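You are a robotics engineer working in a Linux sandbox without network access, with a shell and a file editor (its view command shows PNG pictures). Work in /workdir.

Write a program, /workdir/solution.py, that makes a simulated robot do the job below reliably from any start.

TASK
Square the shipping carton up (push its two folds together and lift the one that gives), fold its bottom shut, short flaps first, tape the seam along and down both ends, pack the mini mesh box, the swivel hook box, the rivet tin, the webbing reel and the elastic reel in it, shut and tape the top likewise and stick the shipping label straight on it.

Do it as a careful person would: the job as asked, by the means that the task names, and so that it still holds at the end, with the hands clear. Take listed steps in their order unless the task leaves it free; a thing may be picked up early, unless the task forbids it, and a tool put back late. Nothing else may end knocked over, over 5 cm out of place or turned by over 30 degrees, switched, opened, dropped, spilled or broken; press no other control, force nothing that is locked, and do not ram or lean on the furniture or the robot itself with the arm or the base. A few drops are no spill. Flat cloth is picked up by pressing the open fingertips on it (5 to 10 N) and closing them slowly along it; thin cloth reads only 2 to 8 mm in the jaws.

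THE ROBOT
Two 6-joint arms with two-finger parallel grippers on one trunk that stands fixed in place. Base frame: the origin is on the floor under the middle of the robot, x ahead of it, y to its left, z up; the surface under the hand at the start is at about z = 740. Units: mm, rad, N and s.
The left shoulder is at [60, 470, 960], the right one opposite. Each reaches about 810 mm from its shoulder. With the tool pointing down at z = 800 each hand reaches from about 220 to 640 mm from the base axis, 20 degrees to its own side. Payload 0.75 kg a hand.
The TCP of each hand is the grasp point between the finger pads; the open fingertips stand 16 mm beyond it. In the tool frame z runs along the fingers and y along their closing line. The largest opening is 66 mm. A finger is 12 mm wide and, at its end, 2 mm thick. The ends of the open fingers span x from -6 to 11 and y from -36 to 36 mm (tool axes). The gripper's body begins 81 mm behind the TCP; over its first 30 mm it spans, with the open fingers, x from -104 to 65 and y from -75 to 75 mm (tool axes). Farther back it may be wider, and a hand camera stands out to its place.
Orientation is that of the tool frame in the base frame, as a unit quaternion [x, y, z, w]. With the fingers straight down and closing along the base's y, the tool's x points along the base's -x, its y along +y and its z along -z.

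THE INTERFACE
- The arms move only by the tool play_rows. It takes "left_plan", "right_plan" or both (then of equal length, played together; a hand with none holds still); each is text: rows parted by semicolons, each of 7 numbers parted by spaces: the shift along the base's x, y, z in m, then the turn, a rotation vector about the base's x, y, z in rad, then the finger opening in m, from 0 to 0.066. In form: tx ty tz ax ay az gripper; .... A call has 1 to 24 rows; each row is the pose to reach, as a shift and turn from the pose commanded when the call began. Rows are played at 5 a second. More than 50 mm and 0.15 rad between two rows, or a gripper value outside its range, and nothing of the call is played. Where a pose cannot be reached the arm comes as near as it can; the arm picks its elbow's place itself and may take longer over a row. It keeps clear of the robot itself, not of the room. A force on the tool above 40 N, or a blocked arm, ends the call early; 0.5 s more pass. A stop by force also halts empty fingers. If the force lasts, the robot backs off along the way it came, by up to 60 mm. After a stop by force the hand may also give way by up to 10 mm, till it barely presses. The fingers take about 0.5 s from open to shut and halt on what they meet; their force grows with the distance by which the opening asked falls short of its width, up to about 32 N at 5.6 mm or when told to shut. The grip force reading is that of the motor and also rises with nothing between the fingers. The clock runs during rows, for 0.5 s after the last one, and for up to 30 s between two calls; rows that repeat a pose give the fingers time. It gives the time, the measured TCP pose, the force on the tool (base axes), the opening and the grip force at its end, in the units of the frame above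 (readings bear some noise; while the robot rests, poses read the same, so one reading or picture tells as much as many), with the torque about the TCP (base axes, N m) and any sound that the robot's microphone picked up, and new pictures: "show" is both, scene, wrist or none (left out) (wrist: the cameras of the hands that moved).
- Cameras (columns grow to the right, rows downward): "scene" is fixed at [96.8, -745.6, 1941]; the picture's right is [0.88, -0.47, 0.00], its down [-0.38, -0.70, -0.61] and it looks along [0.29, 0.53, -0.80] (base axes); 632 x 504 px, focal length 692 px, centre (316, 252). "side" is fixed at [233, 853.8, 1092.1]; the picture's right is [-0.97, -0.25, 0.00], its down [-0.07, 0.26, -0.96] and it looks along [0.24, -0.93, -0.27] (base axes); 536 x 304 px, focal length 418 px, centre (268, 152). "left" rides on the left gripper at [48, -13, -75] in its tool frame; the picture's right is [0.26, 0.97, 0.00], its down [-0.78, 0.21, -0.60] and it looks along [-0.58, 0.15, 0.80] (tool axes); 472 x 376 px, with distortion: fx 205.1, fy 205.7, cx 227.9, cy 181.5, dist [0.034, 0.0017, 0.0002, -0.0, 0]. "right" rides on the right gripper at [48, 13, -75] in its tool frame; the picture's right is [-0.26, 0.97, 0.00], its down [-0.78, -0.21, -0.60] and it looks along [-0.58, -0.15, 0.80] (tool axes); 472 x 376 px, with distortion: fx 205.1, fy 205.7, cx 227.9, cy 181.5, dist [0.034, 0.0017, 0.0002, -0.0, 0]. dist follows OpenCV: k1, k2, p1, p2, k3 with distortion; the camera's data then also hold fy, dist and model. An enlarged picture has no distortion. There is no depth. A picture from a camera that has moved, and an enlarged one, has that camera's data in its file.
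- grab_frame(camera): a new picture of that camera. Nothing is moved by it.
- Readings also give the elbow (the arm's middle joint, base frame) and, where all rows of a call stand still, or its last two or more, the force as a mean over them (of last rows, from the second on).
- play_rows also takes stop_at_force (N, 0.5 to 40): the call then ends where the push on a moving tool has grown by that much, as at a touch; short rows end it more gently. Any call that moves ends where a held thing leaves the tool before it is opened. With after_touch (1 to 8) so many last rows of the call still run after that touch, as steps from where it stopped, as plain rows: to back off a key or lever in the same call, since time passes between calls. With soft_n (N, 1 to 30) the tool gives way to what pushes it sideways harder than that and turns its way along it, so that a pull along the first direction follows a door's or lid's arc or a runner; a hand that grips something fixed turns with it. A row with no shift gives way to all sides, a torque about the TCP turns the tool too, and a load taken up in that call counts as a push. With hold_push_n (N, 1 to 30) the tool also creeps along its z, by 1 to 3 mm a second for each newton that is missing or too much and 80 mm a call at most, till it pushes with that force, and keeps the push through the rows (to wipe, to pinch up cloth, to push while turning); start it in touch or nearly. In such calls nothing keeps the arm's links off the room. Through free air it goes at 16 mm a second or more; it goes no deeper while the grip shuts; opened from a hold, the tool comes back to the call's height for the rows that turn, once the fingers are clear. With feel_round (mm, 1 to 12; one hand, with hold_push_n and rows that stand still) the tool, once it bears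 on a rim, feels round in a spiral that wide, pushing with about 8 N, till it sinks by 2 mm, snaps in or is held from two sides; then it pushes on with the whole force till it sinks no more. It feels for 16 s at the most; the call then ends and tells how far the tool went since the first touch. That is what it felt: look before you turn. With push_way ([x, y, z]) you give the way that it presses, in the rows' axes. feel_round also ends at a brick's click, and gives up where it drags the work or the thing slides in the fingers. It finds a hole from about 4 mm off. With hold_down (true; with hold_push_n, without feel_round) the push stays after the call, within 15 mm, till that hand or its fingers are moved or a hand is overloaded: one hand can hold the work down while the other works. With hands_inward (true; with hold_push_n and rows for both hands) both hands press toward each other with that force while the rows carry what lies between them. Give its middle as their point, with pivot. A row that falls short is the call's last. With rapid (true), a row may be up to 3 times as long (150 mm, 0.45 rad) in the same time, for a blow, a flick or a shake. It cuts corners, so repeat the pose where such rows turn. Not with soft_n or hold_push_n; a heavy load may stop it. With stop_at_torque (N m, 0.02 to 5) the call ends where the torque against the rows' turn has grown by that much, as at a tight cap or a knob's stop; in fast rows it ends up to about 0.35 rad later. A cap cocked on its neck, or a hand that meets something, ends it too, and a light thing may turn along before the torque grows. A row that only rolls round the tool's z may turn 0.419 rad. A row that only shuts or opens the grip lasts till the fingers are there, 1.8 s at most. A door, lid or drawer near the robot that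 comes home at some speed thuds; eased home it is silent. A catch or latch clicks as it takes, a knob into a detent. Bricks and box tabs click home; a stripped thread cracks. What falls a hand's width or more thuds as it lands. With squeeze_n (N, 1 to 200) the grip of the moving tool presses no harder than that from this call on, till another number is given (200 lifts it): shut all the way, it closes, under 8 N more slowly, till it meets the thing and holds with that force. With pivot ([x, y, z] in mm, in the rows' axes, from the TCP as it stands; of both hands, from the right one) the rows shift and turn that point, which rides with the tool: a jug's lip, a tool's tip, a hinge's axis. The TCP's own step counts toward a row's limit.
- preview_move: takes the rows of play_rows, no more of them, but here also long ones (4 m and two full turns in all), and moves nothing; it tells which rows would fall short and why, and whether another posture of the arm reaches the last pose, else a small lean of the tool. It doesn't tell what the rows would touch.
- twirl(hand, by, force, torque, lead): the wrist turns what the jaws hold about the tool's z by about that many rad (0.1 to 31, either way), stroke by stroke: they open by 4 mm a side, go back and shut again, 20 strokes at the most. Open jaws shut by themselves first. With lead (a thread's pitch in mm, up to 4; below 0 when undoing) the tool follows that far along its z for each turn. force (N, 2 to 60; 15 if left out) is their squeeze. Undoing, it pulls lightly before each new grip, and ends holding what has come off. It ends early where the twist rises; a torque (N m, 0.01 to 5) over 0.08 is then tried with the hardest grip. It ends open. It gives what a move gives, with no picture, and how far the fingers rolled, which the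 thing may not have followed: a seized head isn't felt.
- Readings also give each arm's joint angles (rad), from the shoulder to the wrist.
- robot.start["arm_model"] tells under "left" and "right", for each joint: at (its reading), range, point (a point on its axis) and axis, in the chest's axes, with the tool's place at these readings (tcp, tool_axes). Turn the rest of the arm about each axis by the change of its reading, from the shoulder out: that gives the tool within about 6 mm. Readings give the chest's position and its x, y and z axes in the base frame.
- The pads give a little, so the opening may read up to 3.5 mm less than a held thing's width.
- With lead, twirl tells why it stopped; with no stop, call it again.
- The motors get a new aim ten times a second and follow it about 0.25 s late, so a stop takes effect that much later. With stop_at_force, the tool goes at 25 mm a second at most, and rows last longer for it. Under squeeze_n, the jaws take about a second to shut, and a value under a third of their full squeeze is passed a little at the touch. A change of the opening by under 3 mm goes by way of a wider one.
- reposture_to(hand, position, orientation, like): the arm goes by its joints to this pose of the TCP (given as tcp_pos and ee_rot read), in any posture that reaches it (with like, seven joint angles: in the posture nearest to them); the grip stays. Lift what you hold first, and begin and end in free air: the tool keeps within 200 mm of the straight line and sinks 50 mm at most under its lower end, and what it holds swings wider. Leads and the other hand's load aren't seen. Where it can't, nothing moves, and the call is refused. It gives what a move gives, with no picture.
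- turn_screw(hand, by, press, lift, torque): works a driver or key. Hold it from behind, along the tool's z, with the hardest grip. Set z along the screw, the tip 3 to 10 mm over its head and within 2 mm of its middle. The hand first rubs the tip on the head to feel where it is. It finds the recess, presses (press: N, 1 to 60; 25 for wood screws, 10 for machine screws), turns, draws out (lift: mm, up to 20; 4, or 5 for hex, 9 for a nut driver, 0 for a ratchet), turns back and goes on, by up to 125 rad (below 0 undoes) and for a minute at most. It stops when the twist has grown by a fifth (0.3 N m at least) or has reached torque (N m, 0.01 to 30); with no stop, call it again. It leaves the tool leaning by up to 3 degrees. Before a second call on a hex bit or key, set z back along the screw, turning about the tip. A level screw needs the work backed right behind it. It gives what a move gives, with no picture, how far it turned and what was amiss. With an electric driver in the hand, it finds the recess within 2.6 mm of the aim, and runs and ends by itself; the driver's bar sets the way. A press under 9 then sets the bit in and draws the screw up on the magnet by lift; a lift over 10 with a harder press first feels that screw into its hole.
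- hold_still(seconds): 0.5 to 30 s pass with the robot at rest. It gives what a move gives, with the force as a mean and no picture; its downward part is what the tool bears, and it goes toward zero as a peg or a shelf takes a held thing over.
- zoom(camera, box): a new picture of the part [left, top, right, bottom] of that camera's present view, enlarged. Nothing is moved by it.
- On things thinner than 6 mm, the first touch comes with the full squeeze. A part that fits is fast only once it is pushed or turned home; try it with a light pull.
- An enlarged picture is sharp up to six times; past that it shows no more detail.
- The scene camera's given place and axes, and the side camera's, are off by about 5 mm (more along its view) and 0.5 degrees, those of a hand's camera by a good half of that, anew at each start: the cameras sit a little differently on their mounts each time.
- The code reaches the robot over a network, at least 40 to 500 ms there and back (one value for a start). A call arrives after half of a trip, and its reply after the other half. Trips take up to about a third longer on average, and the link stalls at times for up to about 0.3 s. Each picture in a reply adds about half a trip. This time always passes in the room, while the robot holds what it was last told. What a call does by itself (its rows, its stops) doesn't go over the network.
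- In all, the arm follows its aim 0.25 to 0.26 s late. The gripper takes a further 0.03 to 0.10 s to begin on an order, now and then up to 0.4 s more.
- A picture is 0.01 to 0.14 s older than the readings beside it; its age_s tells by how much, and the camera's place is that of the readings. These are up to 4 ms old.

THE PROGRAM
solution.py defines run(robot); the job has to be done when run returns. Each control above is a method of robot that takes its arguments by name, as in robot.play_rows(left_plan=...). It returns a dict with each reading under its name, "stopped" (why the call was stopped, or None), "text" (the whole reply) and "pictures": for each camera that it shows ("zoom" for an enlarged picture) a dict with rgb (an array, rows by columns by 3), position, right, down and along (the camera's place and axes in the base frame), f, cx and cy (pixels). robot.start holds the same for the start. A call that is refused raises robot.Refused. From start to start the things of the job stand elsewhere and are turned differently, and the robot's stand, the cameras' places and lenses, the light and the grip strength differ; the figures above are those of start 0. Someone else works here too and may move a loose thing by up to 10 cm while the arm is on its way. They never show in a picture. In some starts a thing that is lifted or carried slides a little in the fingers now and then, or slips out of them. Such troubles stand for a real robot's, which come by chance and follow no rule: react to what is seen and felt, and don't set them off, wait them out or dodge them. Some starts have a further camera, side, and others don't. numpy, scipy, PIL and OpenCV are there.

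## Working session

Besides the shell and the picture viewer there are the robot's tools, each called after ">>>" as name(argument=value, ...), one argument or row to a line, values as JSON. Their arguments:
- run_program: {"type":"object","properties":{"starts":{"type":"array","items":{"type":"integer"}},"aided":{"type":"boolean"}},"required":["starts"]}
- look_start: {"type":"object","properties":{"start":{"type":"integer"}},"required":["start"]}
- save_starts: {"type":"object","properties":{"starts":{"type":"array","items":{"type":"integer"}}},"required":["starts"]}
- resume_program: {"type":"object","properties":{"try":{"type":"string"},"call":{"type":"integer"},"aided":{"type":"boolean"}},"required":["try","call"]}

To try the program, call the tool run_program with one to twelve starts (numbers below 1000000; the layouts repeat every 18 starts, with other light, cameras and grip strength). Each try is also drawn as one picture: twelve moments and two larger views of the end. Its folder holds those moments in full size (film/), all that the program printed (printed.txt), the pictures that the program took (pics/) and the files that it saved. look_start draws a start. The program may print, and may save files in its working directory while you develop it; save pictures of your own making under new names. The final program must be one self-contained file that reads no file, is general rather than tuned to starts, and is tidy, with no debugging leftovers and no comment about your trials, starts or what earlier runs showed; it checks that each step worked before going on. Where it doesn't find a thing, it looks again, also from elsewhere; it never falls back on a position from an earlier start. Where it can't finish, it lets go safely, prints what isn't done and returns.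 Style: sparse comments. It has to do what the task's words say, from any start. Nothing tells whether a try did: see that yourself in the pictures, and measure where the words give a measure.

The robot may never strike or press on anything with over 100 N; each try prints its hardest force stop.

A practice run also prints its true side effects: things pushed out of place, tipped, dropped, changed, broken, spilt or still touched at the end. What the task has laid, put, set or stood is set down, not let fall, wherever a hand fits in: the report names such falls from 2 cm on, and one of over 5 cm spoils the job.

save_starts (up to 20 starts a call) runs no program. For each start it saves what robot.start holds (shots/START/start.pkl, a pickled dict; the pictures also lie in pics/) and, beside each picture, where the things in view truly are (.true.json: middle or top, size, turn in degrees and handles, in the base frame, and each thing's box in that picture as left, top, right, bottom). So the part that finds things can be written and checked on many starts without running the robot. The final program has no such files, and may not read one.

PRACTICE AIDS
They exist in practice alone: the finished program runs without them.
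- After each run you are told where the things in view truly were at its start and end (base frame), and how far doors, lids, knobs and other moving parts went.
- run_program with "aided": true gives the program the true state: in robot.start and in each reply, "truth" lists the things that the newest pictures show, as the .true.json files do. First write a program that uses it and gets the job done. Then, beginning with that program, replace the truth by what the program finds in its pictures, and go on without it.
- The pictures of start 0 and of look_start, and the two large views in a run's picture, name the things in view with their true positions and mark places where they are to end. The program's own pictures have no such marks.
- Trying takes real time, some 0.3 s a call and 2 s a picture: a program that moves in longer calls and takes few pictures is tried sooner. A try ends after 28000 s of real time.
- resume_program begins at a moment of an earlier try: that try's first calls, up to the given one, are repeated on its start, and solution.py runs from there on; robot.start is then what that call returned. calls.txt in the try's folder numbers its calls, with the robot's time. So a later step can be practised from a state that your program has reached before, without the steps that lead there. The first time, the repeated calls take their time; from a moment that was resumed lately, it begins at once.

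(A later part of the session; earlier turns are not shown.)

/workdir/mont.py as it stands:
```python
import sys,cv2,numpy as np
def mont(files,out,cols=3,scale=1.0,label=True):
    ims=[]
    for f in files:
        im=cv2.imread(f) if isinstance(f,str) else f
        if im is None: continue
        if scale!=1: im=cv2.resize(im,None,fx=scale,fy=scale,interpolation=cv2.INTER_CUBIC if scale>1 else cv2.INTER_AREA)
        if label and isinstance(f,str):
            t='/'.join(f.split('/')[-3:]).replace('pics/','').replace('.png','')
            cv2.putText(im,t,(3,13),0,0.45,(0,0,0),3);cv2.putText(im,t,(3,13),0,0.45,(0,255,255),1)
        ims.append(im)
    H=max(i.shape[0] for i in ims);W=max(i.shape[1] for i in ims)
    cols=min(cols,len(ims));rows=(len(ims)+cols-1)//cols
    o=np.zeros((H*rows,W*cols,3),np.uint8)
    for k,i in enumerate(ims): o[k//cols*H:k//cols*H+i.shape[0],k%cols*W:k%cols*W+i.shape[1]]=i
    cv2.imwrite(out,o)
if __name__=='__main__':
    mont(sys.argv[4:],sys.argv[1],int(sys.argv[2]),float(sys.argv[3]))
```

```bash
cd /workdir; md5sum solution.py; cat ends.py; ls runs | grep '^115'; ls runs/115_start221; cat runs/115_start221/printed.txt | tail -40
```

```text
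952a9ca52483187357e60cd3a152a78c  solution.py
"""montage of the tape-end pictures of unaided runs: python3 ends.py out.png run starts..."""
import sys,json,glob,os,numpy as np,cv2
def pics(d):
    out=[]
    for f in sorted(glob.glob(d+'/pics/*.json'),key=lambda f:(int(os.path.basename(f).split('_')[0]),f)):
        if 'true' in f: continue
        j=json.load(open(f));out.append((f[:-5]+'.png',os.path.basename(f)[:-5].split('_')[1],j))
    return out
def crop(p,s=2):
    im=cv2.imread(p[0]);c=im[20:190,128:328]
    return cv2.resize(c,(240,204),interpolation=cv2.INTER_CUBIC)
rows=[]
for S in sys.argv[3:]:
    P=pics(f'runs/{sys.argv[2]}_start{S}');found=[]
    num=lambda i:int(os.path.basename(P[i][0]).split('_')[0])
    for i,(f,c,j) in enumerate(P):
        p=j['position']
        if c=='right' and i>4 and num(i)>200 and P[i-1][1]=='left' and P[i-2][1]=='right' and P[i-3][1]=='left' and num(i-2)-num(i-3)==1 and p[0]>470 and -320<p[1]<-200 and p[2]<1060: found.append(i)
    low=[i for i in found if P[i][2]['position'][2]<950];high=[i for i in found if i not in low]
    print(S,[num(i) for i in high],[num(i) for i in low])
    row=[crop(P[i-k]) for grp in (high,low) for i in grp[-1:] for k in (1,0)]
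    row+=[np.zeros((204,240,3),np.uint8)]*(4-len(row))
    r=np.hstack(row);cv2.putText(r,S,(4,18),0,.6,(0,255,255),2);rows.append(r)
if len(rows)%2: rows.append(rows[0]*0)
cv2.imwrite(sys.argv[1],np.vstack([np.hstack(rows[i:i+2]) for i in range(0,len(rows),2)]))
115_start213
115_start214
115_start215
115_start216
115_start217
115_start218
115_start219
115_start220
115_start221
115_start222
115_start223
115_start224
calls.txt
film
film.png
pics
printed.txt
solution.py
Stopped: the short flaps do not stay down. Not done: folding the short top flaps, folding the long top flaps, taping the top, labelling, putting the tray back.
```

View /workdir/runs/115_start221/film.png

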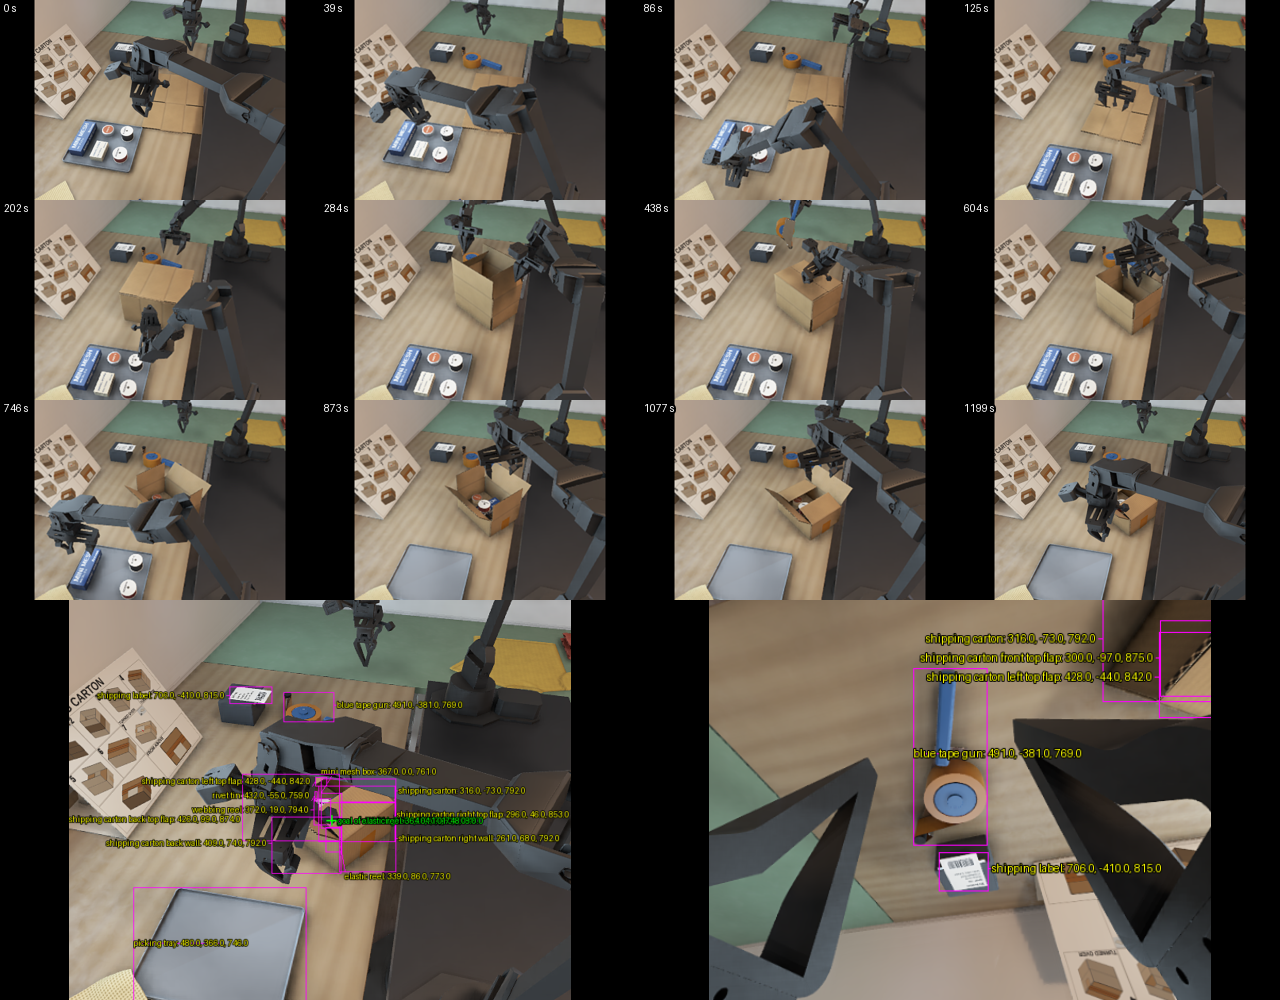

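```bash
cd /workdir; python3 ends.py m.png 115 213 214 215 216 217 218 219 220 221 222 223 224; grep -n -i 'force\|stop' runs/115_start220/calls.txt | head -20; head -5 runs/115_start220/calls.txt; ls runs/115_start221/pics | grep png | tr '\n' ' '
```

```text
213 [369] [703]
214 [] [702]
215 [363] [699]
216 [349] [684]
217 [345] [685]
218 [350] [685]
219 [361] [695]
220 [343] [695]
221 [352] []
222 [348] [676]
223 [329] [678]
224 [] [698]
1 4.0 s play_rows
2 5.8 s play_rows
3 6.8 s play_rows
4 6.8 s grab_frame
5 11.9 s play_rows
000_left.png 000_right.png 000_scene.png 000_side.png 005_left.png 009_left.png 014_left.png 018_left.png 021_right.png 025_right.png 030_right.png 034_right.png 038_right.png 041_right.png 045_left.png 049_left.png 053_right.png 056_right.png 057_scene.png 058_side.png 062_left.png 078_left.png 083_left.png 084_right.png 092_left.png 093_right.png 098_left.png 099_right.png 106_left.png 107_right.png 112_left.png 113_right.png 138_right.png 165_left.png 170_right.png 209_left.png 212_right.png 236_left.png 240_right.png 243_left.png 246_right.png 268_right.png 272_right.png 288_left.png 295_left.png 297_left.png 298_left.png 300_left.png 306_left.png 337_right.png 340_left.png 344_right.png 345_left.png 346_right.png 349_left.png 352_right.png 370_left.png 373_right.png 402_left.png 405_right.png 409_left.png 429_left.png 433_left.png 455_left.png 459_left.png 474_left.png 478_left.png 496_left.png 500_left.png 518_left.png 520_left.png 533_left.png 536_left.png 540_right.png 576_left.png 579_right.png 592_left.png 595_right.png 609_left.png 613_right.png 632_left.png 637_right.png 651_left.png 654_right.png 
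```

View /workdir/m.png

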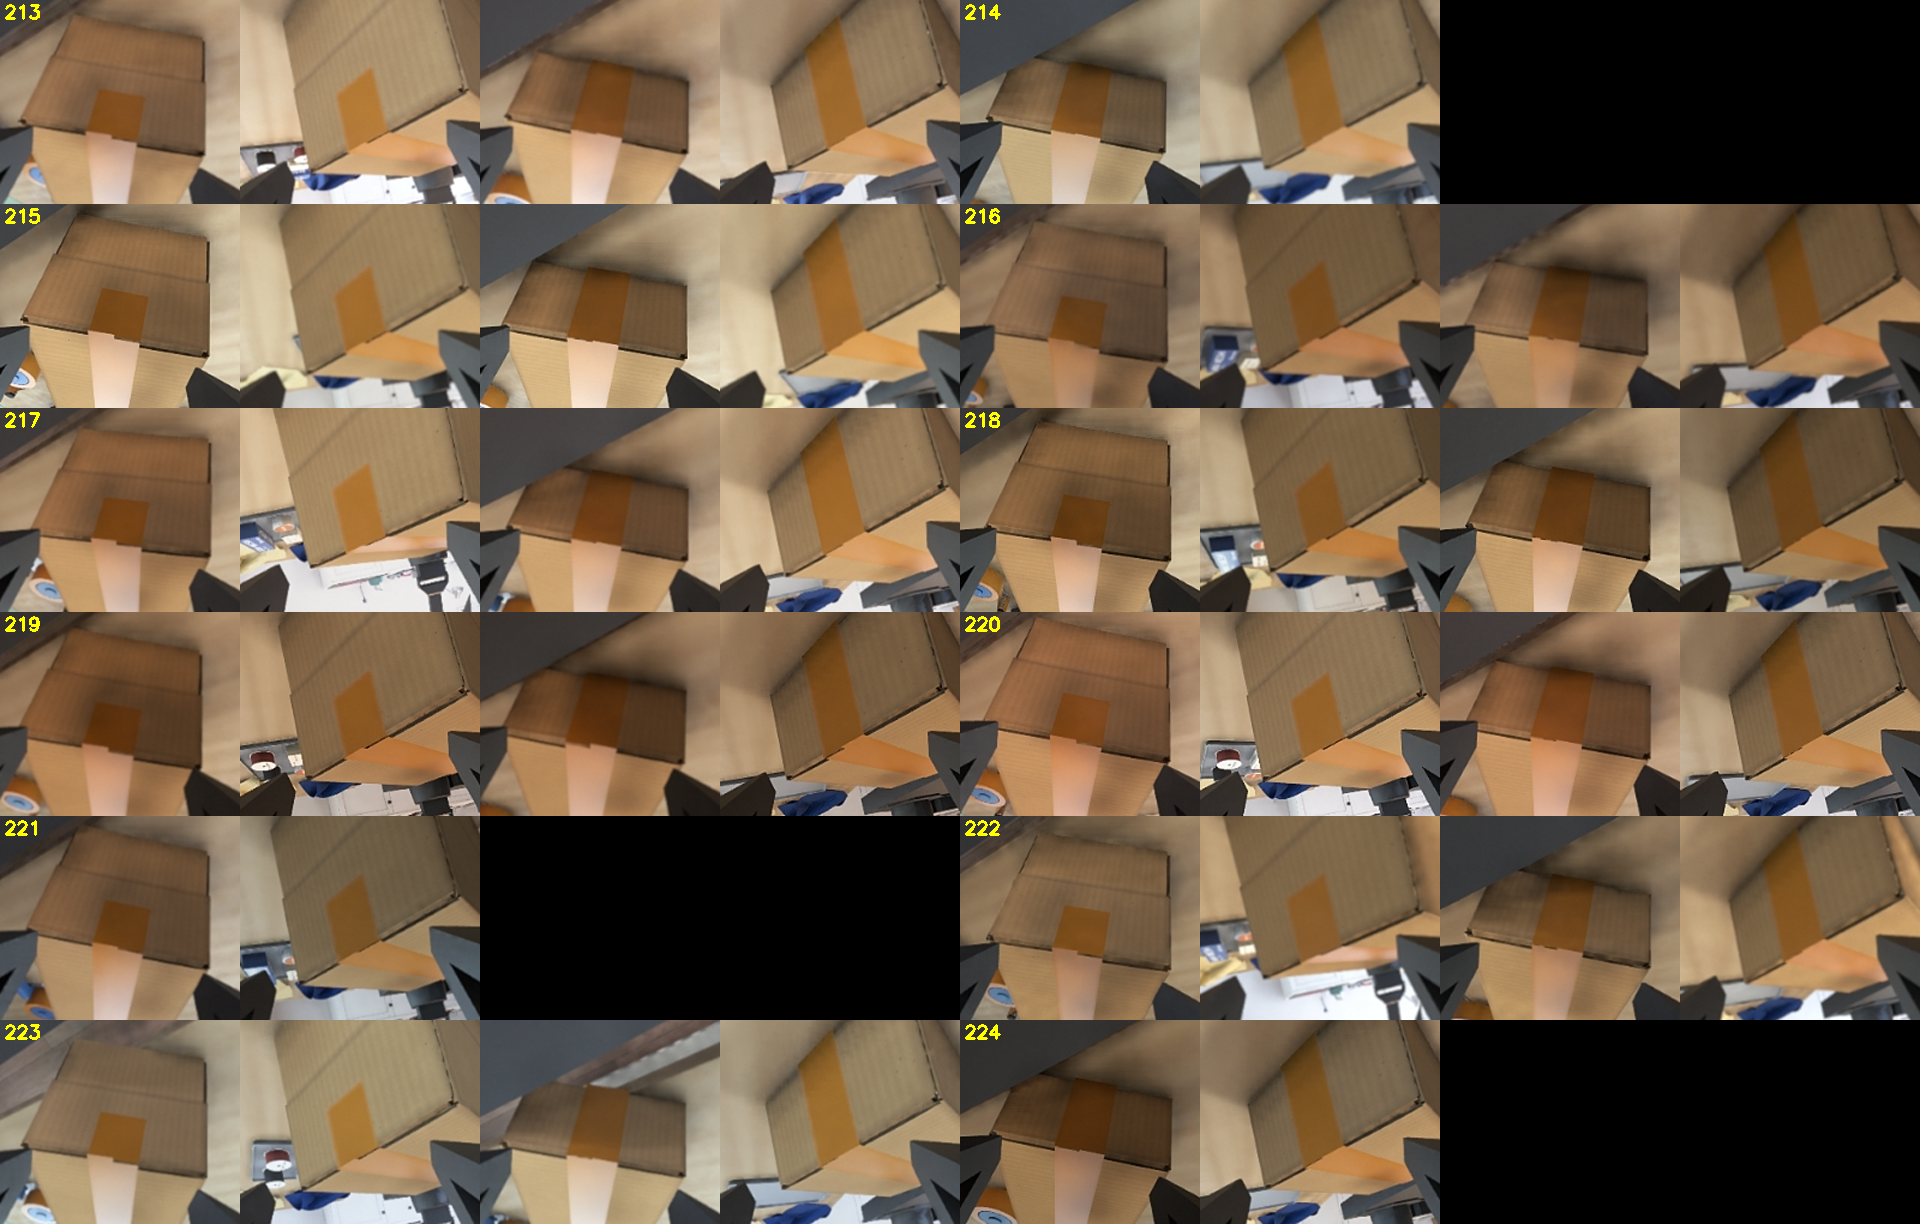

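```bash
cd /workdir; P=runs/115_start221/pics; python3 mont.py m2.png 4 1 $P/459_left.png $P/474_left.png $P/478_left.png $P/496_left.png $P/500_left.png $P/518_left.png $P/520_left.png $P/533_left.png $P/536_left.png $P/540_right.png $P/576_left.png $P/579_right.png $P/592_left.png $P/595_right.png $P/651_left.png $P/654_right.png; sed -n 495,545p runs/115_start221/calls.txt | tr '\n' ';'; ls src; wc -l solution.py
```

```text
495 891.9 s play_rows;496 893.1 s play_rows;497 895.3 s play_rows;498 896.4 s play_rows;499 897.6 s play_rows;500 901.1 s play_rows;501 904.4 s play_rows;502 905.4 s play_rows;503 906.2 s play_rows;504 907.1 s play_rows;505 907.9 s play_rows;506 909.1 s play_rows;507 911.5 s play_rows;508 912.8 s play_rows;509 915.2 s play_rows;510 916.2 s play_rows;511 917.1 s play_rows;512 917.9 s play_rows;513 918.7 s play_rows;514 919.6 s play_rows;515 924.4 s play_rows;516 935.0 s hold_still;517 938.6 s play_rows;518 940.2 s play_rows;519 945.1 s play_rows;520 946.1 s play_rows;521 946.2 s grab_frame;522 949.9 s play_rows;523 951.1 s play_rows;524 951.2 s grab_frame;525 953.6 s play_rows;526 958.5 s play_rows;527 959.7 s play_rows;528 962.2 s play_rows;529 963.1 s play_rows;530 967.9 s play_rows;531 998.6 s hold_still;532 1002.0 s play_rows;533 1003.5 s play_rows;534 1008.3 s play_rows;535 1009.3 s play_rows;536 1009.5 s grab_frame;537 1013.2 s play_rows;538 1014.2 s play_rows;539 1014.3 s grab_frame;540 1016.8 s play_rows;541 1021.6 s play_rows;542 1022.9 s play_rows;543 1025.3 s play_rows;544 1026.3 s play_rows;545 1027.2 s play_rows;a_geom.py
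b_motion.py
c_shapes.py
d_sight.py
e_find.py
f_carton.py
g_tape.py
h_pack.py
z_run.py
2300 solution.py
```

View /workdir/m2.png

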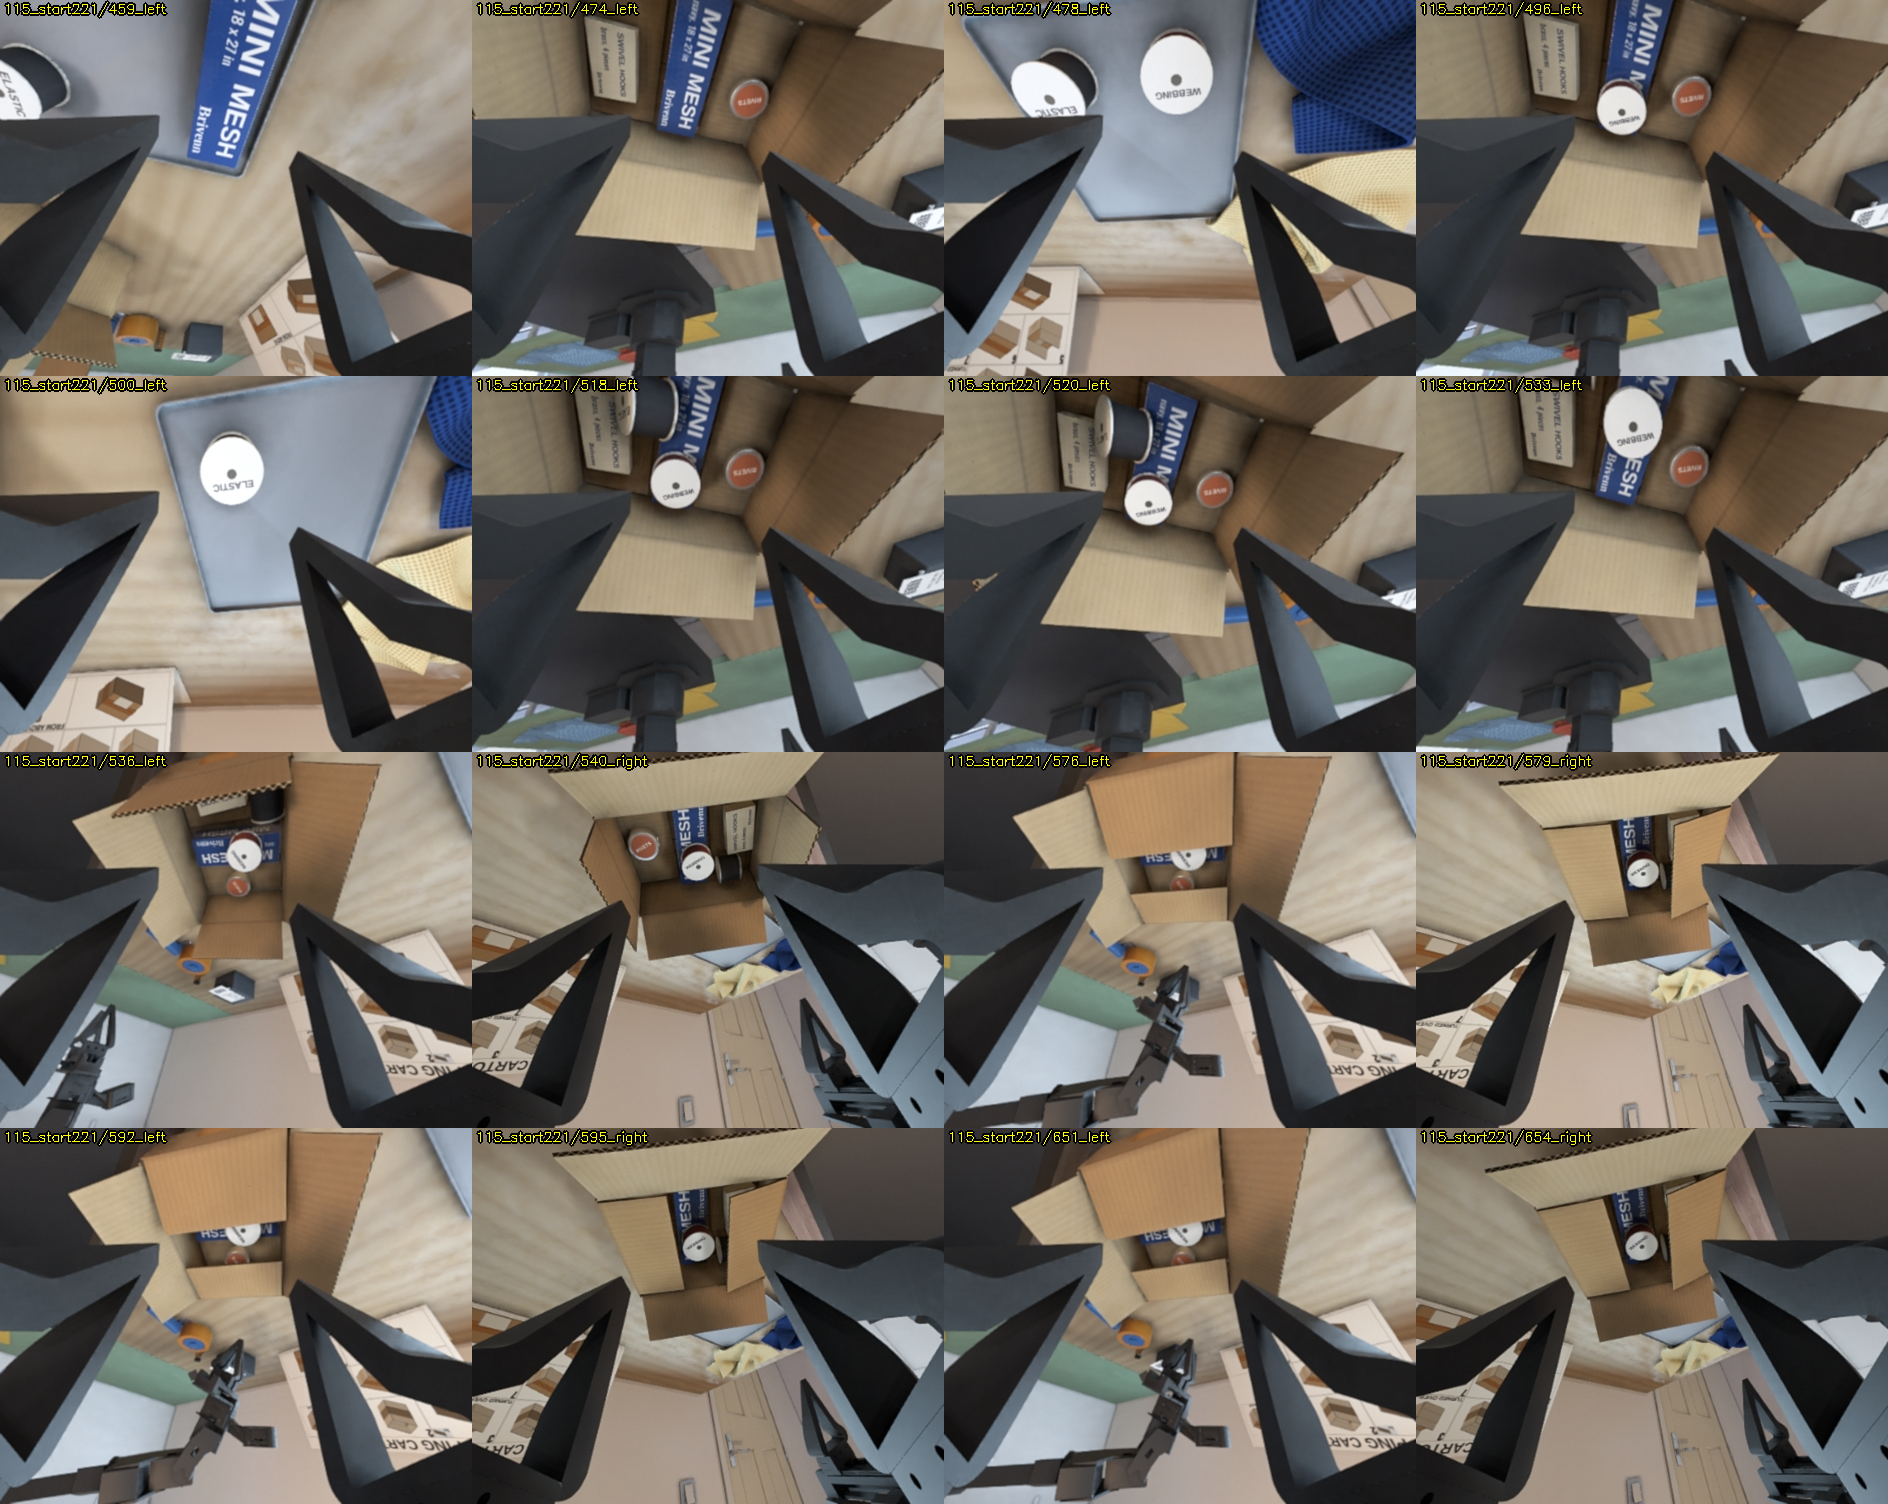

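```bash
cd /workdir; for s in 213 214 215 216 217 218 219 220 222 223 224; do echo "== $s $(wc -l < runs/115_start$s/calls.txt) calls: $(cat runs/115_start$s/printed.txt | tr '\n' '|')"; ls runs/115_start$s/pics | grep png | sed 's/_left.png/L/;s/_right.png/R/;s/_scene.png/S/;s/_side.png/D/' | tr '\n' ' '; echo; done; echo; grep -n 'open(\|pickle\|np.load\|imread\|imwrite\|truth\|np.save\|print(' solution.py; grep -n '^import\|^from' solution.py; grep -n '#' solution.py | head -60; cmp solution.py runs/115_start224/solution.py && echo same
```

```text
== 213 708 calls: The carton is packed and labelled.|
000L 000R 000S 000D 005L 009L 014L 018L 022R 026R 031R 035R 039R 042R 046L 050L 054R 057R 058S 059D 063L 078L 083L 084R 092L 093R 097L 098R 105L 106R 111L 112R 119L 120R 125L 126R 153R 180L 185R 221L 224R 245L 249R 253L 256R 276R 279R 282R 286R 303L 310L 312L 313L 315L 320L 354R 357L 360R 361L 362R 366L 369R 386L 389R 419L 422R 426L 449L 452L 472L 476L 496L 500L 519L 523L 539L 542L 545R 578L 581R 595L 599R 602L 605R 624R 627R 639L 648L 650L 651L 653L 658L 689R 692L 695R 696L 697R 700L 703R 706R 723L 745R 749L 764L 
== 214 710 calls: The carton is packed and labelled.|
000L 000R 000S 000D 005L 009L 014L 018L 021R 025R 030R 033R 037R 040R 044L 048L 051R 055R 056S 057D 060L 076L 081L 082R 090L 091R 096L 097R 104L 105R 109L 110R 117L 118R 123L 124R 150R 175L 179R 217L 220R 241L 246R 249L 252R 274R 279R 297L 304L 306L 307L 309L 314L 346R 349L 352R 353L 355R 358L 361R 381L 384R 412L 415R 419L 441L 445L 466L 469L 489L 493L 510L 514L 532L 535L 538R 570L 573R 589L 593R 596L 599R 619R 623R 638L 646L 648L 649L 651L 656L 687R 690L 694R 695L 696R 699L 702R 705R 717L 742R 745L 748L 751L 763L 
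== 215 701 calls: The carton is packed and labelled.|
000L 000R 000S 000D 005L 009L 015L 019L 023R 027R 033R 037R 041R 045R 049L 053L 057R 061R 062S 063D 067L 084L 089L 090R 097L 098R 103L 104R 111L 112R 117L 118R 125L 126R 131L 132R 154R 181L 185R 225L 228R 251L 255R 259L 262R 282R 286R 299L 306L 308L 309L 311L 317L 348R 351L 354R 355L 356R 360L 363R 381L 384R 415L 418R 422L 445L 448L 470L 474L 492L 496L 512L 516L 535L 538L 541R 574L 577R 593L 597R 600L 603R 622R 625R 638L 645L 647L 648L 650L 655L 685R 688L 691R 692L 693R 696L 699R 702R 715L 739R 742L 745L 748L 760L 
== 216 684 calls: The carton is packed and labelled.|
000L 000R 000S 000D 005L 009L 014L 018L 021R 025R 030R 034R 038R 041R 045L 049L 053R 057R 058S 059D 063L 079L 084L 085R 093L 094R 099L 100R 107L 108R 113L 114R 140R 166L 171R 210L 213R 235L 240R 243L 246R 267R 270R 285L 293L 295L 296L 298L 303L 335R 338L 341R 342L 343R 346L 349R 366L 370R 397L 400R 406L 430L 434L 457L 461L 480L 483L 502L 505L 521L 525L 528R 558L 561R 576L 580R 583L 586R 606R 609R 622L 629L 631L 632L 635L 640L 670R 673L 676R 677L 678R 681L 684R 687R 699L 722R 725L 739L 
== 217 689 calls: The carton is packed and labelled.|
000L 000R 000S 000D 005L 009L 014L 018L 021R 025R 030R 034R 037R 041R 045L 049L 053R 056R 057S 058D 061L 078L 083L 084R 091L 092R 097L 098R 105L 106R 111L 112R 139R 164L 168R 207L 210R 230L 235R 238L 241R 261R 264R 278L 287L 289L 290L 292L 297L 331R 334L 337R 338L 339R 342L 345R 360L 363R 392L 395R 399L 412L 415L 434L 438L 462L 465L 484L 488L 503L 507L 523L 526L 529R 559L 562R 576L 580R 583L 586R 606R 609R 622L 630L 632L 633L 635L 640L 671R 674L 677R 678L 679R 682L 685R 688R 701L 726R 729L 742L 
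== 218 689 calls: The carton is packed and labelled.|
000L 000R 000S 000D 005L 009L 014L 018L 022R 026R 032R 035R 039R 043R 047L 051L 055R 058R 059S 060D 064L 080L 085L 086R 094L 095R 099L 100R 107L 108R 113L 114R 144R 169L 174R 209L 212R 235L 240R 243L 246R 266R 271R 286L 294L 296L 297L 299L 304L 335R 338L 341R 342L 343R 346L 350R 367L 370R 400L 403R 407L 428L 432L 453L 456L 474L 477L 494L 498L 515L 519L 522R 555L 558R 574L 578R 581L 584R 603R 607R 623L 630L 632L 633L 635L 640L 670R 673L 676R 677L 678R 682L 685R 688R 702L 726R 730L 745L 
== 219 699 calls: The carton is packed and labelled.|
000L 000R 000S 000D 005L 009L 014L 018L 021R 025R 030R 034R 038R 041R 045L 049L 052R 056R 057S 058D 061L 076L 081L 082R 090L 091R 096L 097R 104L 105R 110L 111R 136R 161L 166R 184L 188R 223L 226R 248L 252R 255L 259R 280R 284R 298L 305L 307L 308L 310L 315L 346R 349L 352R 353L 354R 358L 361R 378L 381R 409L 412R 416L 439L 442L 463L 466L 484L 488L 507L 512L 531L 534L 538R 570L 573R 588L 592R 595L 598R 617R 620R 632L 639L 641L 642L 644L 650L 681R 684L 687R 688L 689R 692L 695R 698R 711L 735R 738L 753L 
== 220 698 calls: The carton is packed and labelled.|
000L 000R 000S 000D 005L 009L 014L 017L 021R 025R 030R 034R 037R 041R 045L 049L 053R 056R 057S 058D 062L 078L 083L 084R 092L 093R 097L 098R 105L 106R 111L 112R 140R 164L 169R 204L 207R 228L 233R 236L 239R 259R 262R 276L 286L 288L 289L 291L 296L 328R 331L 334R 335L 336R 339L 343R 361L 364R 393L 396R 400L 408L 427L 431L 456L 461L 464L 483L 487L 503L 507L 527L 530L 533R 566L 569R 583L 588R 591L 594R 612R 616R 631L 639L 641L 642L 644L 649L 681R 684L 687R 688L 689R 692L 695R 698R 712L 734R 738L 753L 
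== 222 677 calls: The carton is packed and labelled.|
000L 000R 000S 000D 005L 009L 014L 018L 021R 025R 030R 034R 038R 041R 045L 049L 053R 056R 057S 058D 062L 078L 083L 084R 092L 093R 097L 098R 105L 107R 111L 112R 141R 167L 172R 209L 213R 234L 238R 241L 244R 266R 270R 285L 291L 293L 294L 296L 302L 333R 336L 340R 341L 342R 345L 348R 367L 370R 398L 401R 405L 425L 430L 452L 455L 471L 476L 493L 497L 513L 516L 519R 551L 554R 568L 573R 576L 579R 599R 603R 615L 622L 624L 625L 627L 632L 662R 665L 668R 669L 670R 673L 676R 679R 694L 716R 719L 732L 
== 223 665 calls: The carton is packed and labelled.|
000L 000R 000S 000D 005L 009L 015L 018L 022R 026R 031R 034R 038R 041R 045L 049L 052R 056R 057S 058D 063L 064R 071L 072R 077L 078R 085L 086R 091L 092R 120R 147L 152R 193L 196R 220L 224R 227L 231R 249R 253R 266L 272L 274L 275L 277L 283L 314R 317L 321R 322L 323R 326L 329R 347L 350R 381L 384R 389L 410L 413L 424L 427L 448L 451L 472L 476L 496L 499L 516L 519L 522R 556L 559R 573L 577R 580L 583R 602R 605R 618L 624L 626L 627L 629L 634L 663R 666L 669R 670L 671R 675L 678R 681R 693L 717R 
== 224 697 calls: The carton is packed and labelled.|
000L 000R 000S 000D 005L 009L 015L 018L 022R 026R 032R 035R 039R 043R 047L 051L 055R 059R 060S 061D 065L 081L 086L 087R 095L 096R 100L 101R 109L 110R 115L 116R 143R 169L 174R 211L 214R 236L 241R 244L 247R 267R 270R 274R 278R 294L 301L 303L 304L 306L 312L 344R 347L 350R 351L 353R 356L 359R 377L 380R 410L 413R 417L 439L 442L 462L 465L 482L 486L 508L 511L 528L 531L 534R 565L 568R 584L 588R 591L 594R 613R 617R 633L 642L 644L 645L 647L 652L 683R 686L 689R 690L 691R 694L 698R 701R 713L 737R 740L 754L 

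2295:        print('Finished, but %s.' % ' and '.join(job.faults) if job.faults else 'The carton is packed and labelled.')
2297:        print('Stopped: %s. Not done: %s.' % (trouble, ', '.join(what for what, _ in steps)))
2:import contextlib
3:import itertools
5:import cv2
6:import numpy as np
7:from scipy.optimize import least_squares
8:from scipy.spatial import cKDTree
9:from scipy.spatial.transform import Rotation
26:# ---------------------------------------------------------------- geometry
132:# ---------------------------------------------------------------- kinematics
233:# ---------------------------------------------------------------- motion
531:# ---------------------------------------------------------------- what the things look like
664:# the gun's pose in each way that it can lie, from the point on the table under its roll
695:# ---------------------------------------------------------------- sight
994:# ---------------------------------------------------------------- finding things
1092:# ---------------------------------------------------------------- the job
1095:# width, height, depth of the grip, tilt of the hand, and the place in the carton: along, across, floor
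1193:        self.firm = False  # whether the tape needs a harder press down the near end
1679:    # ------------------------------------------------------------ taping
2019:    # ------------------------------------------------------------ packing
2187:    # ------------------------------------------------------------ labelling
2270:    # ------------------------------------------------------------ ending
same
```

View /workdir/runs/115_start220/film.png

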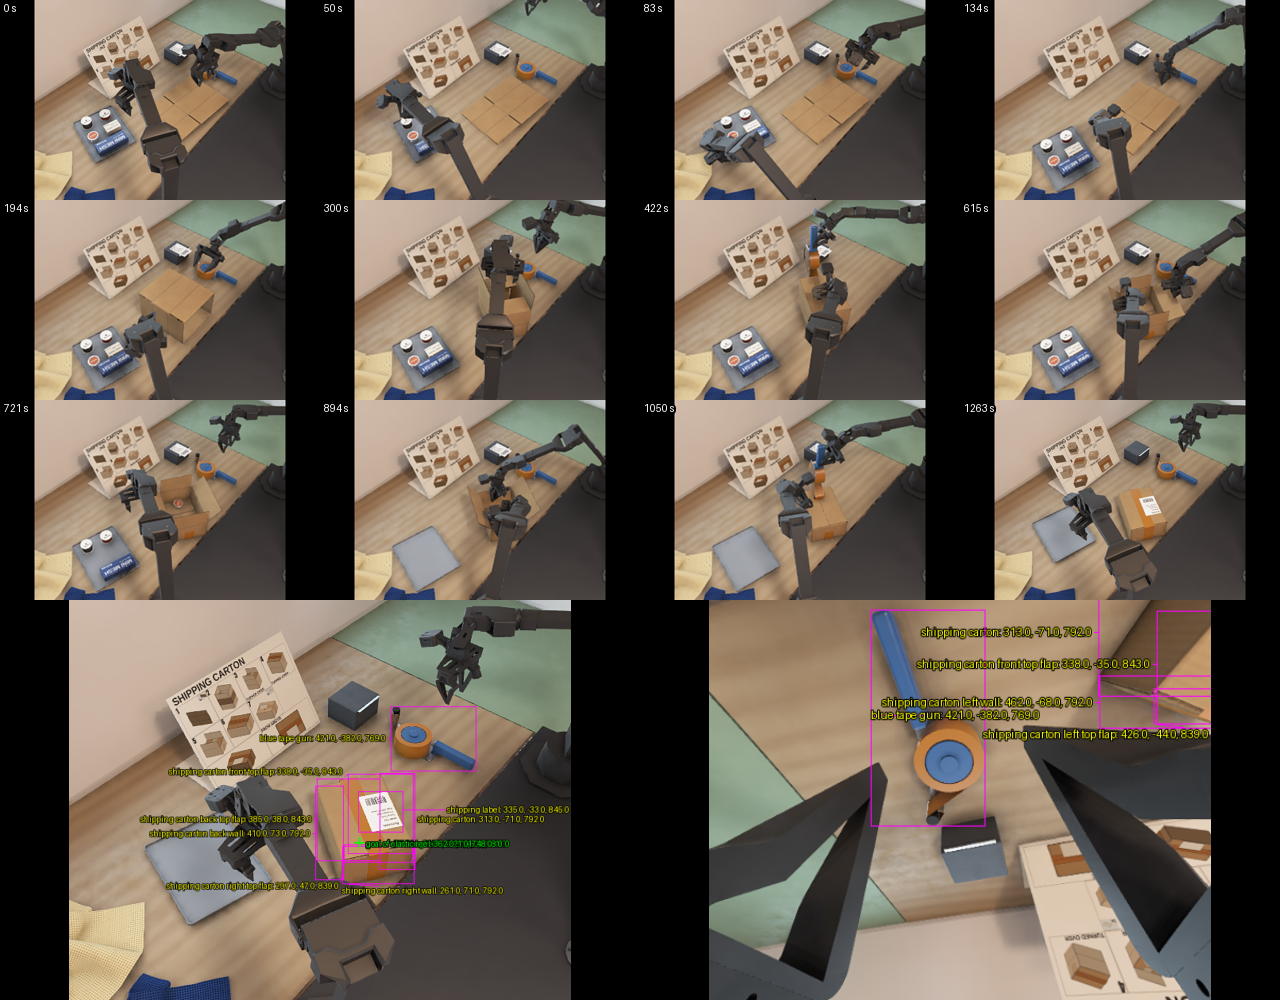

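```bash
cd /workdir; A=runs/115_start217/pics; B=runs/115_start220/pics; C=runs/115_start223/pics; python3 mont.py m3.png 5 0.8 $A/399_left.png $A/412_left.png $A/415_left.png $A/434_left.png $A/523_left.png $B/400_left.png $B/408_left.png $B/427_left.png $B/461_left.png $B/464_left.png $C/410_left.png $C/413_left.png $C/424_left.png $C/427_left.png $C/448_left.png; sed -n 398,416p runs/115_start217/calls.txt | tr '\n' ';'; echo; sed -n 399,410p runs/115_start220/calls.txt | tr '\n' ';'; echo; sed -n 455,465p runs/115_start220/calls.txt | tr '\n' ';'; echo; sed -n 412,428p runs/115_start223/calls.txt | tr '\n' ';'; echo; sed -n 2019,2186p solution.py
```

```text
398 732.7 s play_rows;399 736.5 s play_rows;400 740.1 s play_rows;401 743.4 s play_rows;402 744.2 s play_rows;403 745.4 s play_rows;404 748.4 s play_rows;405 749.8 s play_rows;406 751.5 s play_rows;407 752.9 s play_rows;408 755.0 s play_rows;409 756.8 s play_rows;410 758.1 s play_rows;411 759.8 s play_rows;412 760.8 s play_rows;413 760.9 s grab_frame;414 766.2 s play_rows;415 767.2 s play_rows;416 767.5 s grab_frame;
399 706.4 s play_rows;400 707.6 s play_rows;401 709.8 s play_rows;402 711.5 s play_rows;403 712.8 s play_rows;404 714.4 s play_rows;405 715.3 s play_rows;406 715.4 s grab_frame;407 720.7 s play_rows;408 725.7 s play_rows;409 726.6 s play_rows;410 726.7 s grab_frame;
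455 803.2 s play_rows;456 804.0 s play_rows;457 804.8 s play_rows;458 806.2 s play_rows;459 807.0 s play_rows;460 809.1 s play_rows;461 811.0 s play_rows;462 814.5 s play_rows;463 817.9 s play_rows;464 820.5 s play_rows;465 821.4 s play_rows;
412 737.3 s play_rows;413 740.4 s play_rows;414 741.3 s play_rows;415 742.1 s play_rows;416 742.9 s play_rows;417 743.9 s play_rows;418 746.9 s play_rows;419 748.3 s play_rows;420 750.1 s play_rows;421 751.7 s play_rows;422 752.7 s play_rows;423 752.8 s grab_frame;424 756.9 s play_rows;425 760.3 s play_rows;426 761.3 s play_rows;427 761.4 s grab_frame;428 762.6 s play_rows;
    # ------------------------------------------------------------ packing

    def pack(self):
        T = self.place('kit')
        del self.obstacles['kit']
        self.expect('tray', T, LOOSE)
        self.mind('tray')
        for name, p in KIT.items():
            self.expect(name, T @ pose([*p, 4]), LOOSE)
            self.mind(name)
        self.park('right')
        for name in PACKING:
            self.transfer(name)
            self.stow(name)
        self.see_carton(near=-40, far=-40, left=0, right=0)

    def transfer(self, name):
        """Takes the thing into the carton; where it slips out on the way, picks it up again."""
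        for _ in range(4):
            try:
                self.pick(name)
                return self.put(name)
            except Slipped:
                T = self.tcp('left')
                inside = clearance([T[:3, 3]], (self.place('carton'), [120, 85, 300])) < 0
                self.expect(name, flat(*T[:2, 3], heading(T), PACKING[name][6] if inside else 743), LOOSE)
                self.move(left=up(T, max(940 - T[2, 3], 0)), gl=66, squeeze_n=200)
                if inside:
                    return self.see_packed(name, 90, 90)
                self.seek(name, 'left', turn=90 * ('box' in name), spread=loose_item(name))
        raise Failed('the %s keeps slipping out of the hand' % name)

    def pick(self, name):
        height, depth, tilt = PACKING[name][1:4]
        others = [box for n, box in self.obstacles.items() if n in KIT and n != name]
        fingers = np.vstack(open_fingers(66))

        def paths(T):
            p = apply(T, [0, 0, height - depth])
            home = unit(shoulder('left') - p)[:2]
            turns = heading(T) + np.linspace(0, 2 * np.pi, 2 if 'box' in name else 16, endpoint=False)
            G = max([within_reach(p, turn, tilt) for turn in turns if np.cos(turn - np.arctan2(*home[::-1])) > -.01],
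                    key=lambda G: min([8] + [clearance(apply(G, fingers), box) for box in others]) + G[:2, 0] @ home)
            above, high = (within_reach(p + z * Z, heading(G), tilt) for z in (110, 190))
            return dict(left=[above, G, high])

        def bias(places, expected=self.place(name)[:2, 3]):
            taken = sum(norm(places - T[:2, 3], axis=1) < 35 for T, half in others)
            return .1 * (norm(places - expected, axis=1) < 15) - taken

        for _ in range(4):
            ways = self.approach(name, paths, turn=90 * ('box' in name), bias=bias, spread=loose_item(name))
            _, G, high = ways['left']
            if self.seize(name, G):
                del self.obstacles[name]
                self.watch('left', name)
                self.picked = G
                self.carry('left', shape=apply(inv(G), self.shape(name).edges[:, 0] - height * Z))
                self.move(left=[back(G, 50), high])
                return
        raise Failed('the %s cannot be gripped' % name)

    def seize(self, name, G):
        """Comes down over the thing to the pose G and grips it; backs off where it is not in the jaws."""
        self.move(left=back(G, 45))
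        self.settle(left=back(G, 45))
        self.move(left=G, step=15)
        if close(G, self.tcp('left'), 10, .1):
            self.settle(left=G)
            self.move(gl=0, hold=4, squeeze_n=20, press=SIDE)
        if -10 < self.width('left') - PACKING[name][0] < 3:
            return True
        self.move(gl=66, hold=3, squeeze_n=200)
        self.move(left=back(G, 70))
        return False

    def reaching_in(self, u, v, z, tilt):
        K = self.place('carton')
        return within_reach(apply(K, [u, v, z - K[2, 3]]), heading(K) + np.pi / 2, tilt)

    def expect_packed(self, name, u, v):
        K = self.place('carton')
        self.expect(name, K @ flat(u, v, np.pi / 2, PACKING[name][6] - K[2, 3]), LOOSE)

    def packed_at(self, name):
        return apply(inv(self.place('carton')), self.place(name)[:3, 3])[:2]

    def put(self, name):
        _, height, depth, tilt, u, v, floor = PACKING[name]
        low = floor + height - depth
        way = [self.reaching_in(x, v, z, tilt) for x, z in ((-5, 970), (-5, 935), (u / 2, 860), (u, low + 14))]
        self.swing('left', way[0], way[1:])
        self.move(left=way[1:], step=18)
        self.deposit(name, way[-1])

    def deposit(self, name, above):
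        self.settle(left=above)
        self.set_down()
        self.move(left=back(self.goal['left'], PACKING[name][2] + 14), step=7)
        self.expect_packed(name, *PACKING[name][4:6])

    def set_down(self):
        """Lowers the held thing the last 14 mm or so, till it bears on its place, and lets go."""
        self.move(left=up(self.goal['left'], -10), step=5, press=SIDE)
        self.move(fl=-2 * Z, hold=11, hold_push_n=3, push_way=[0, 0, -1])
        self.move(gl=66, fl=0, hold=3, squeeze_n=200)
        self.carry('left')

    def stow(self, name):
        """Sees the thing into a place where the short flaps will pass it: at an end, or on the stack in the middle."""
        tilt, end, lane = PACKING[name][3:6]
        for again in range(3):
            if end:
                self.push_home(name)
            elif again:
                self.restack(name)
            if self.tcp('left')[2, 3] < 900:
                v = np.clip(self.packed_at(name)[1], -31, 31)
                self.move(left=[self.reaching_in(x, v, z, tilt) for x, z in ((0, 860), (-5, 960))])
            self.see_packed(name, 25, 20)
            u, v = self.packed_at(name)
            if np.sign(end) * u > 62 if end else max(abs(u), abs(v - lane)) < 8 + 3 * again:
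                return
        raise Failed('the %s does not go to its place in the carton' % name)

    def push_home(self, name):
        width, height, _, tilt, end, _, floor = PACKING[name]
        u, v = self.packed_at(name)
        side, v = np.sign(end), np.clip(v, -31, 31)
        behind = np.clip(u - side * (width / 2 + 16), -36, 36)
        if self.tcp('left')[2, 3] > 900:
            self.move(left=self.reaching_in(0, v, 860, tilt), gl=0)
        self.move(left=self.reaching_in(behind, v, floor + height + 14, tilt), gl=0, hold=2)
        self.move(left=[self.reaching_in(x, v, floor + 10, tilt) for x in (behind, 20 * side)], step=10)
        self.move(gl=66, hold=3)
        self.move(left=self.reaching_in(10 * side, v, floor + 50, tilt), step=15)
        self.expect_packed(name, 83 * side, v)

    def restack(self, name):
        _, height, depth, tilt, u, v, floor = PACKING[name]
        low = floor + height - depth
        G, above = self.reaching_in(*self.packed_at(name), low, tilt), self.reaching_in(u, v, low + 14, tilt)
        if abs(self.packed_at(name)[0]) < 40 and self.seize(name, G):
            self.move(left=[up(G, 14), above], step=7)
            self.deposit(name, above)

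    def see_packed(self, name, span, turn):
        for v, tilt, wider in ((15, 3, 0), (31, 0, 15), (-10, 8, 50), (15, 3, 70)):
            self.move(left=self.reaching_in(-5, v, 960, tilt), gl=66, hold=1)
            views = [self.view('left')]
            self.find('carton', views, 25, 4, least=.62)
            if self.find(name, views, span + wider, turn * ('box' in name), loose_item(name)):
                del self.obstacles[name]
                return
        raise Failed('the %s is not to be seen in the carton' % name)

    def return_tray(self):
        if apart(self.place('tray'), self.home['tray'])[0] < 15:
            return
        rim = oblong(220, 270, 6).mean(1)
        goal = next(T for T in (shift(self.home['tray'], y * Y) for y in range(0, 200, 5))
                    if clearance(apply(T, rim), self.obstacles['carton']) > 4)
        for _ in range(3):
            self.slide('tray', goal)
            if close(self.place('tray'), goal, 15, .2):
                return
        raise Failed('the tray is not back in its place')
```

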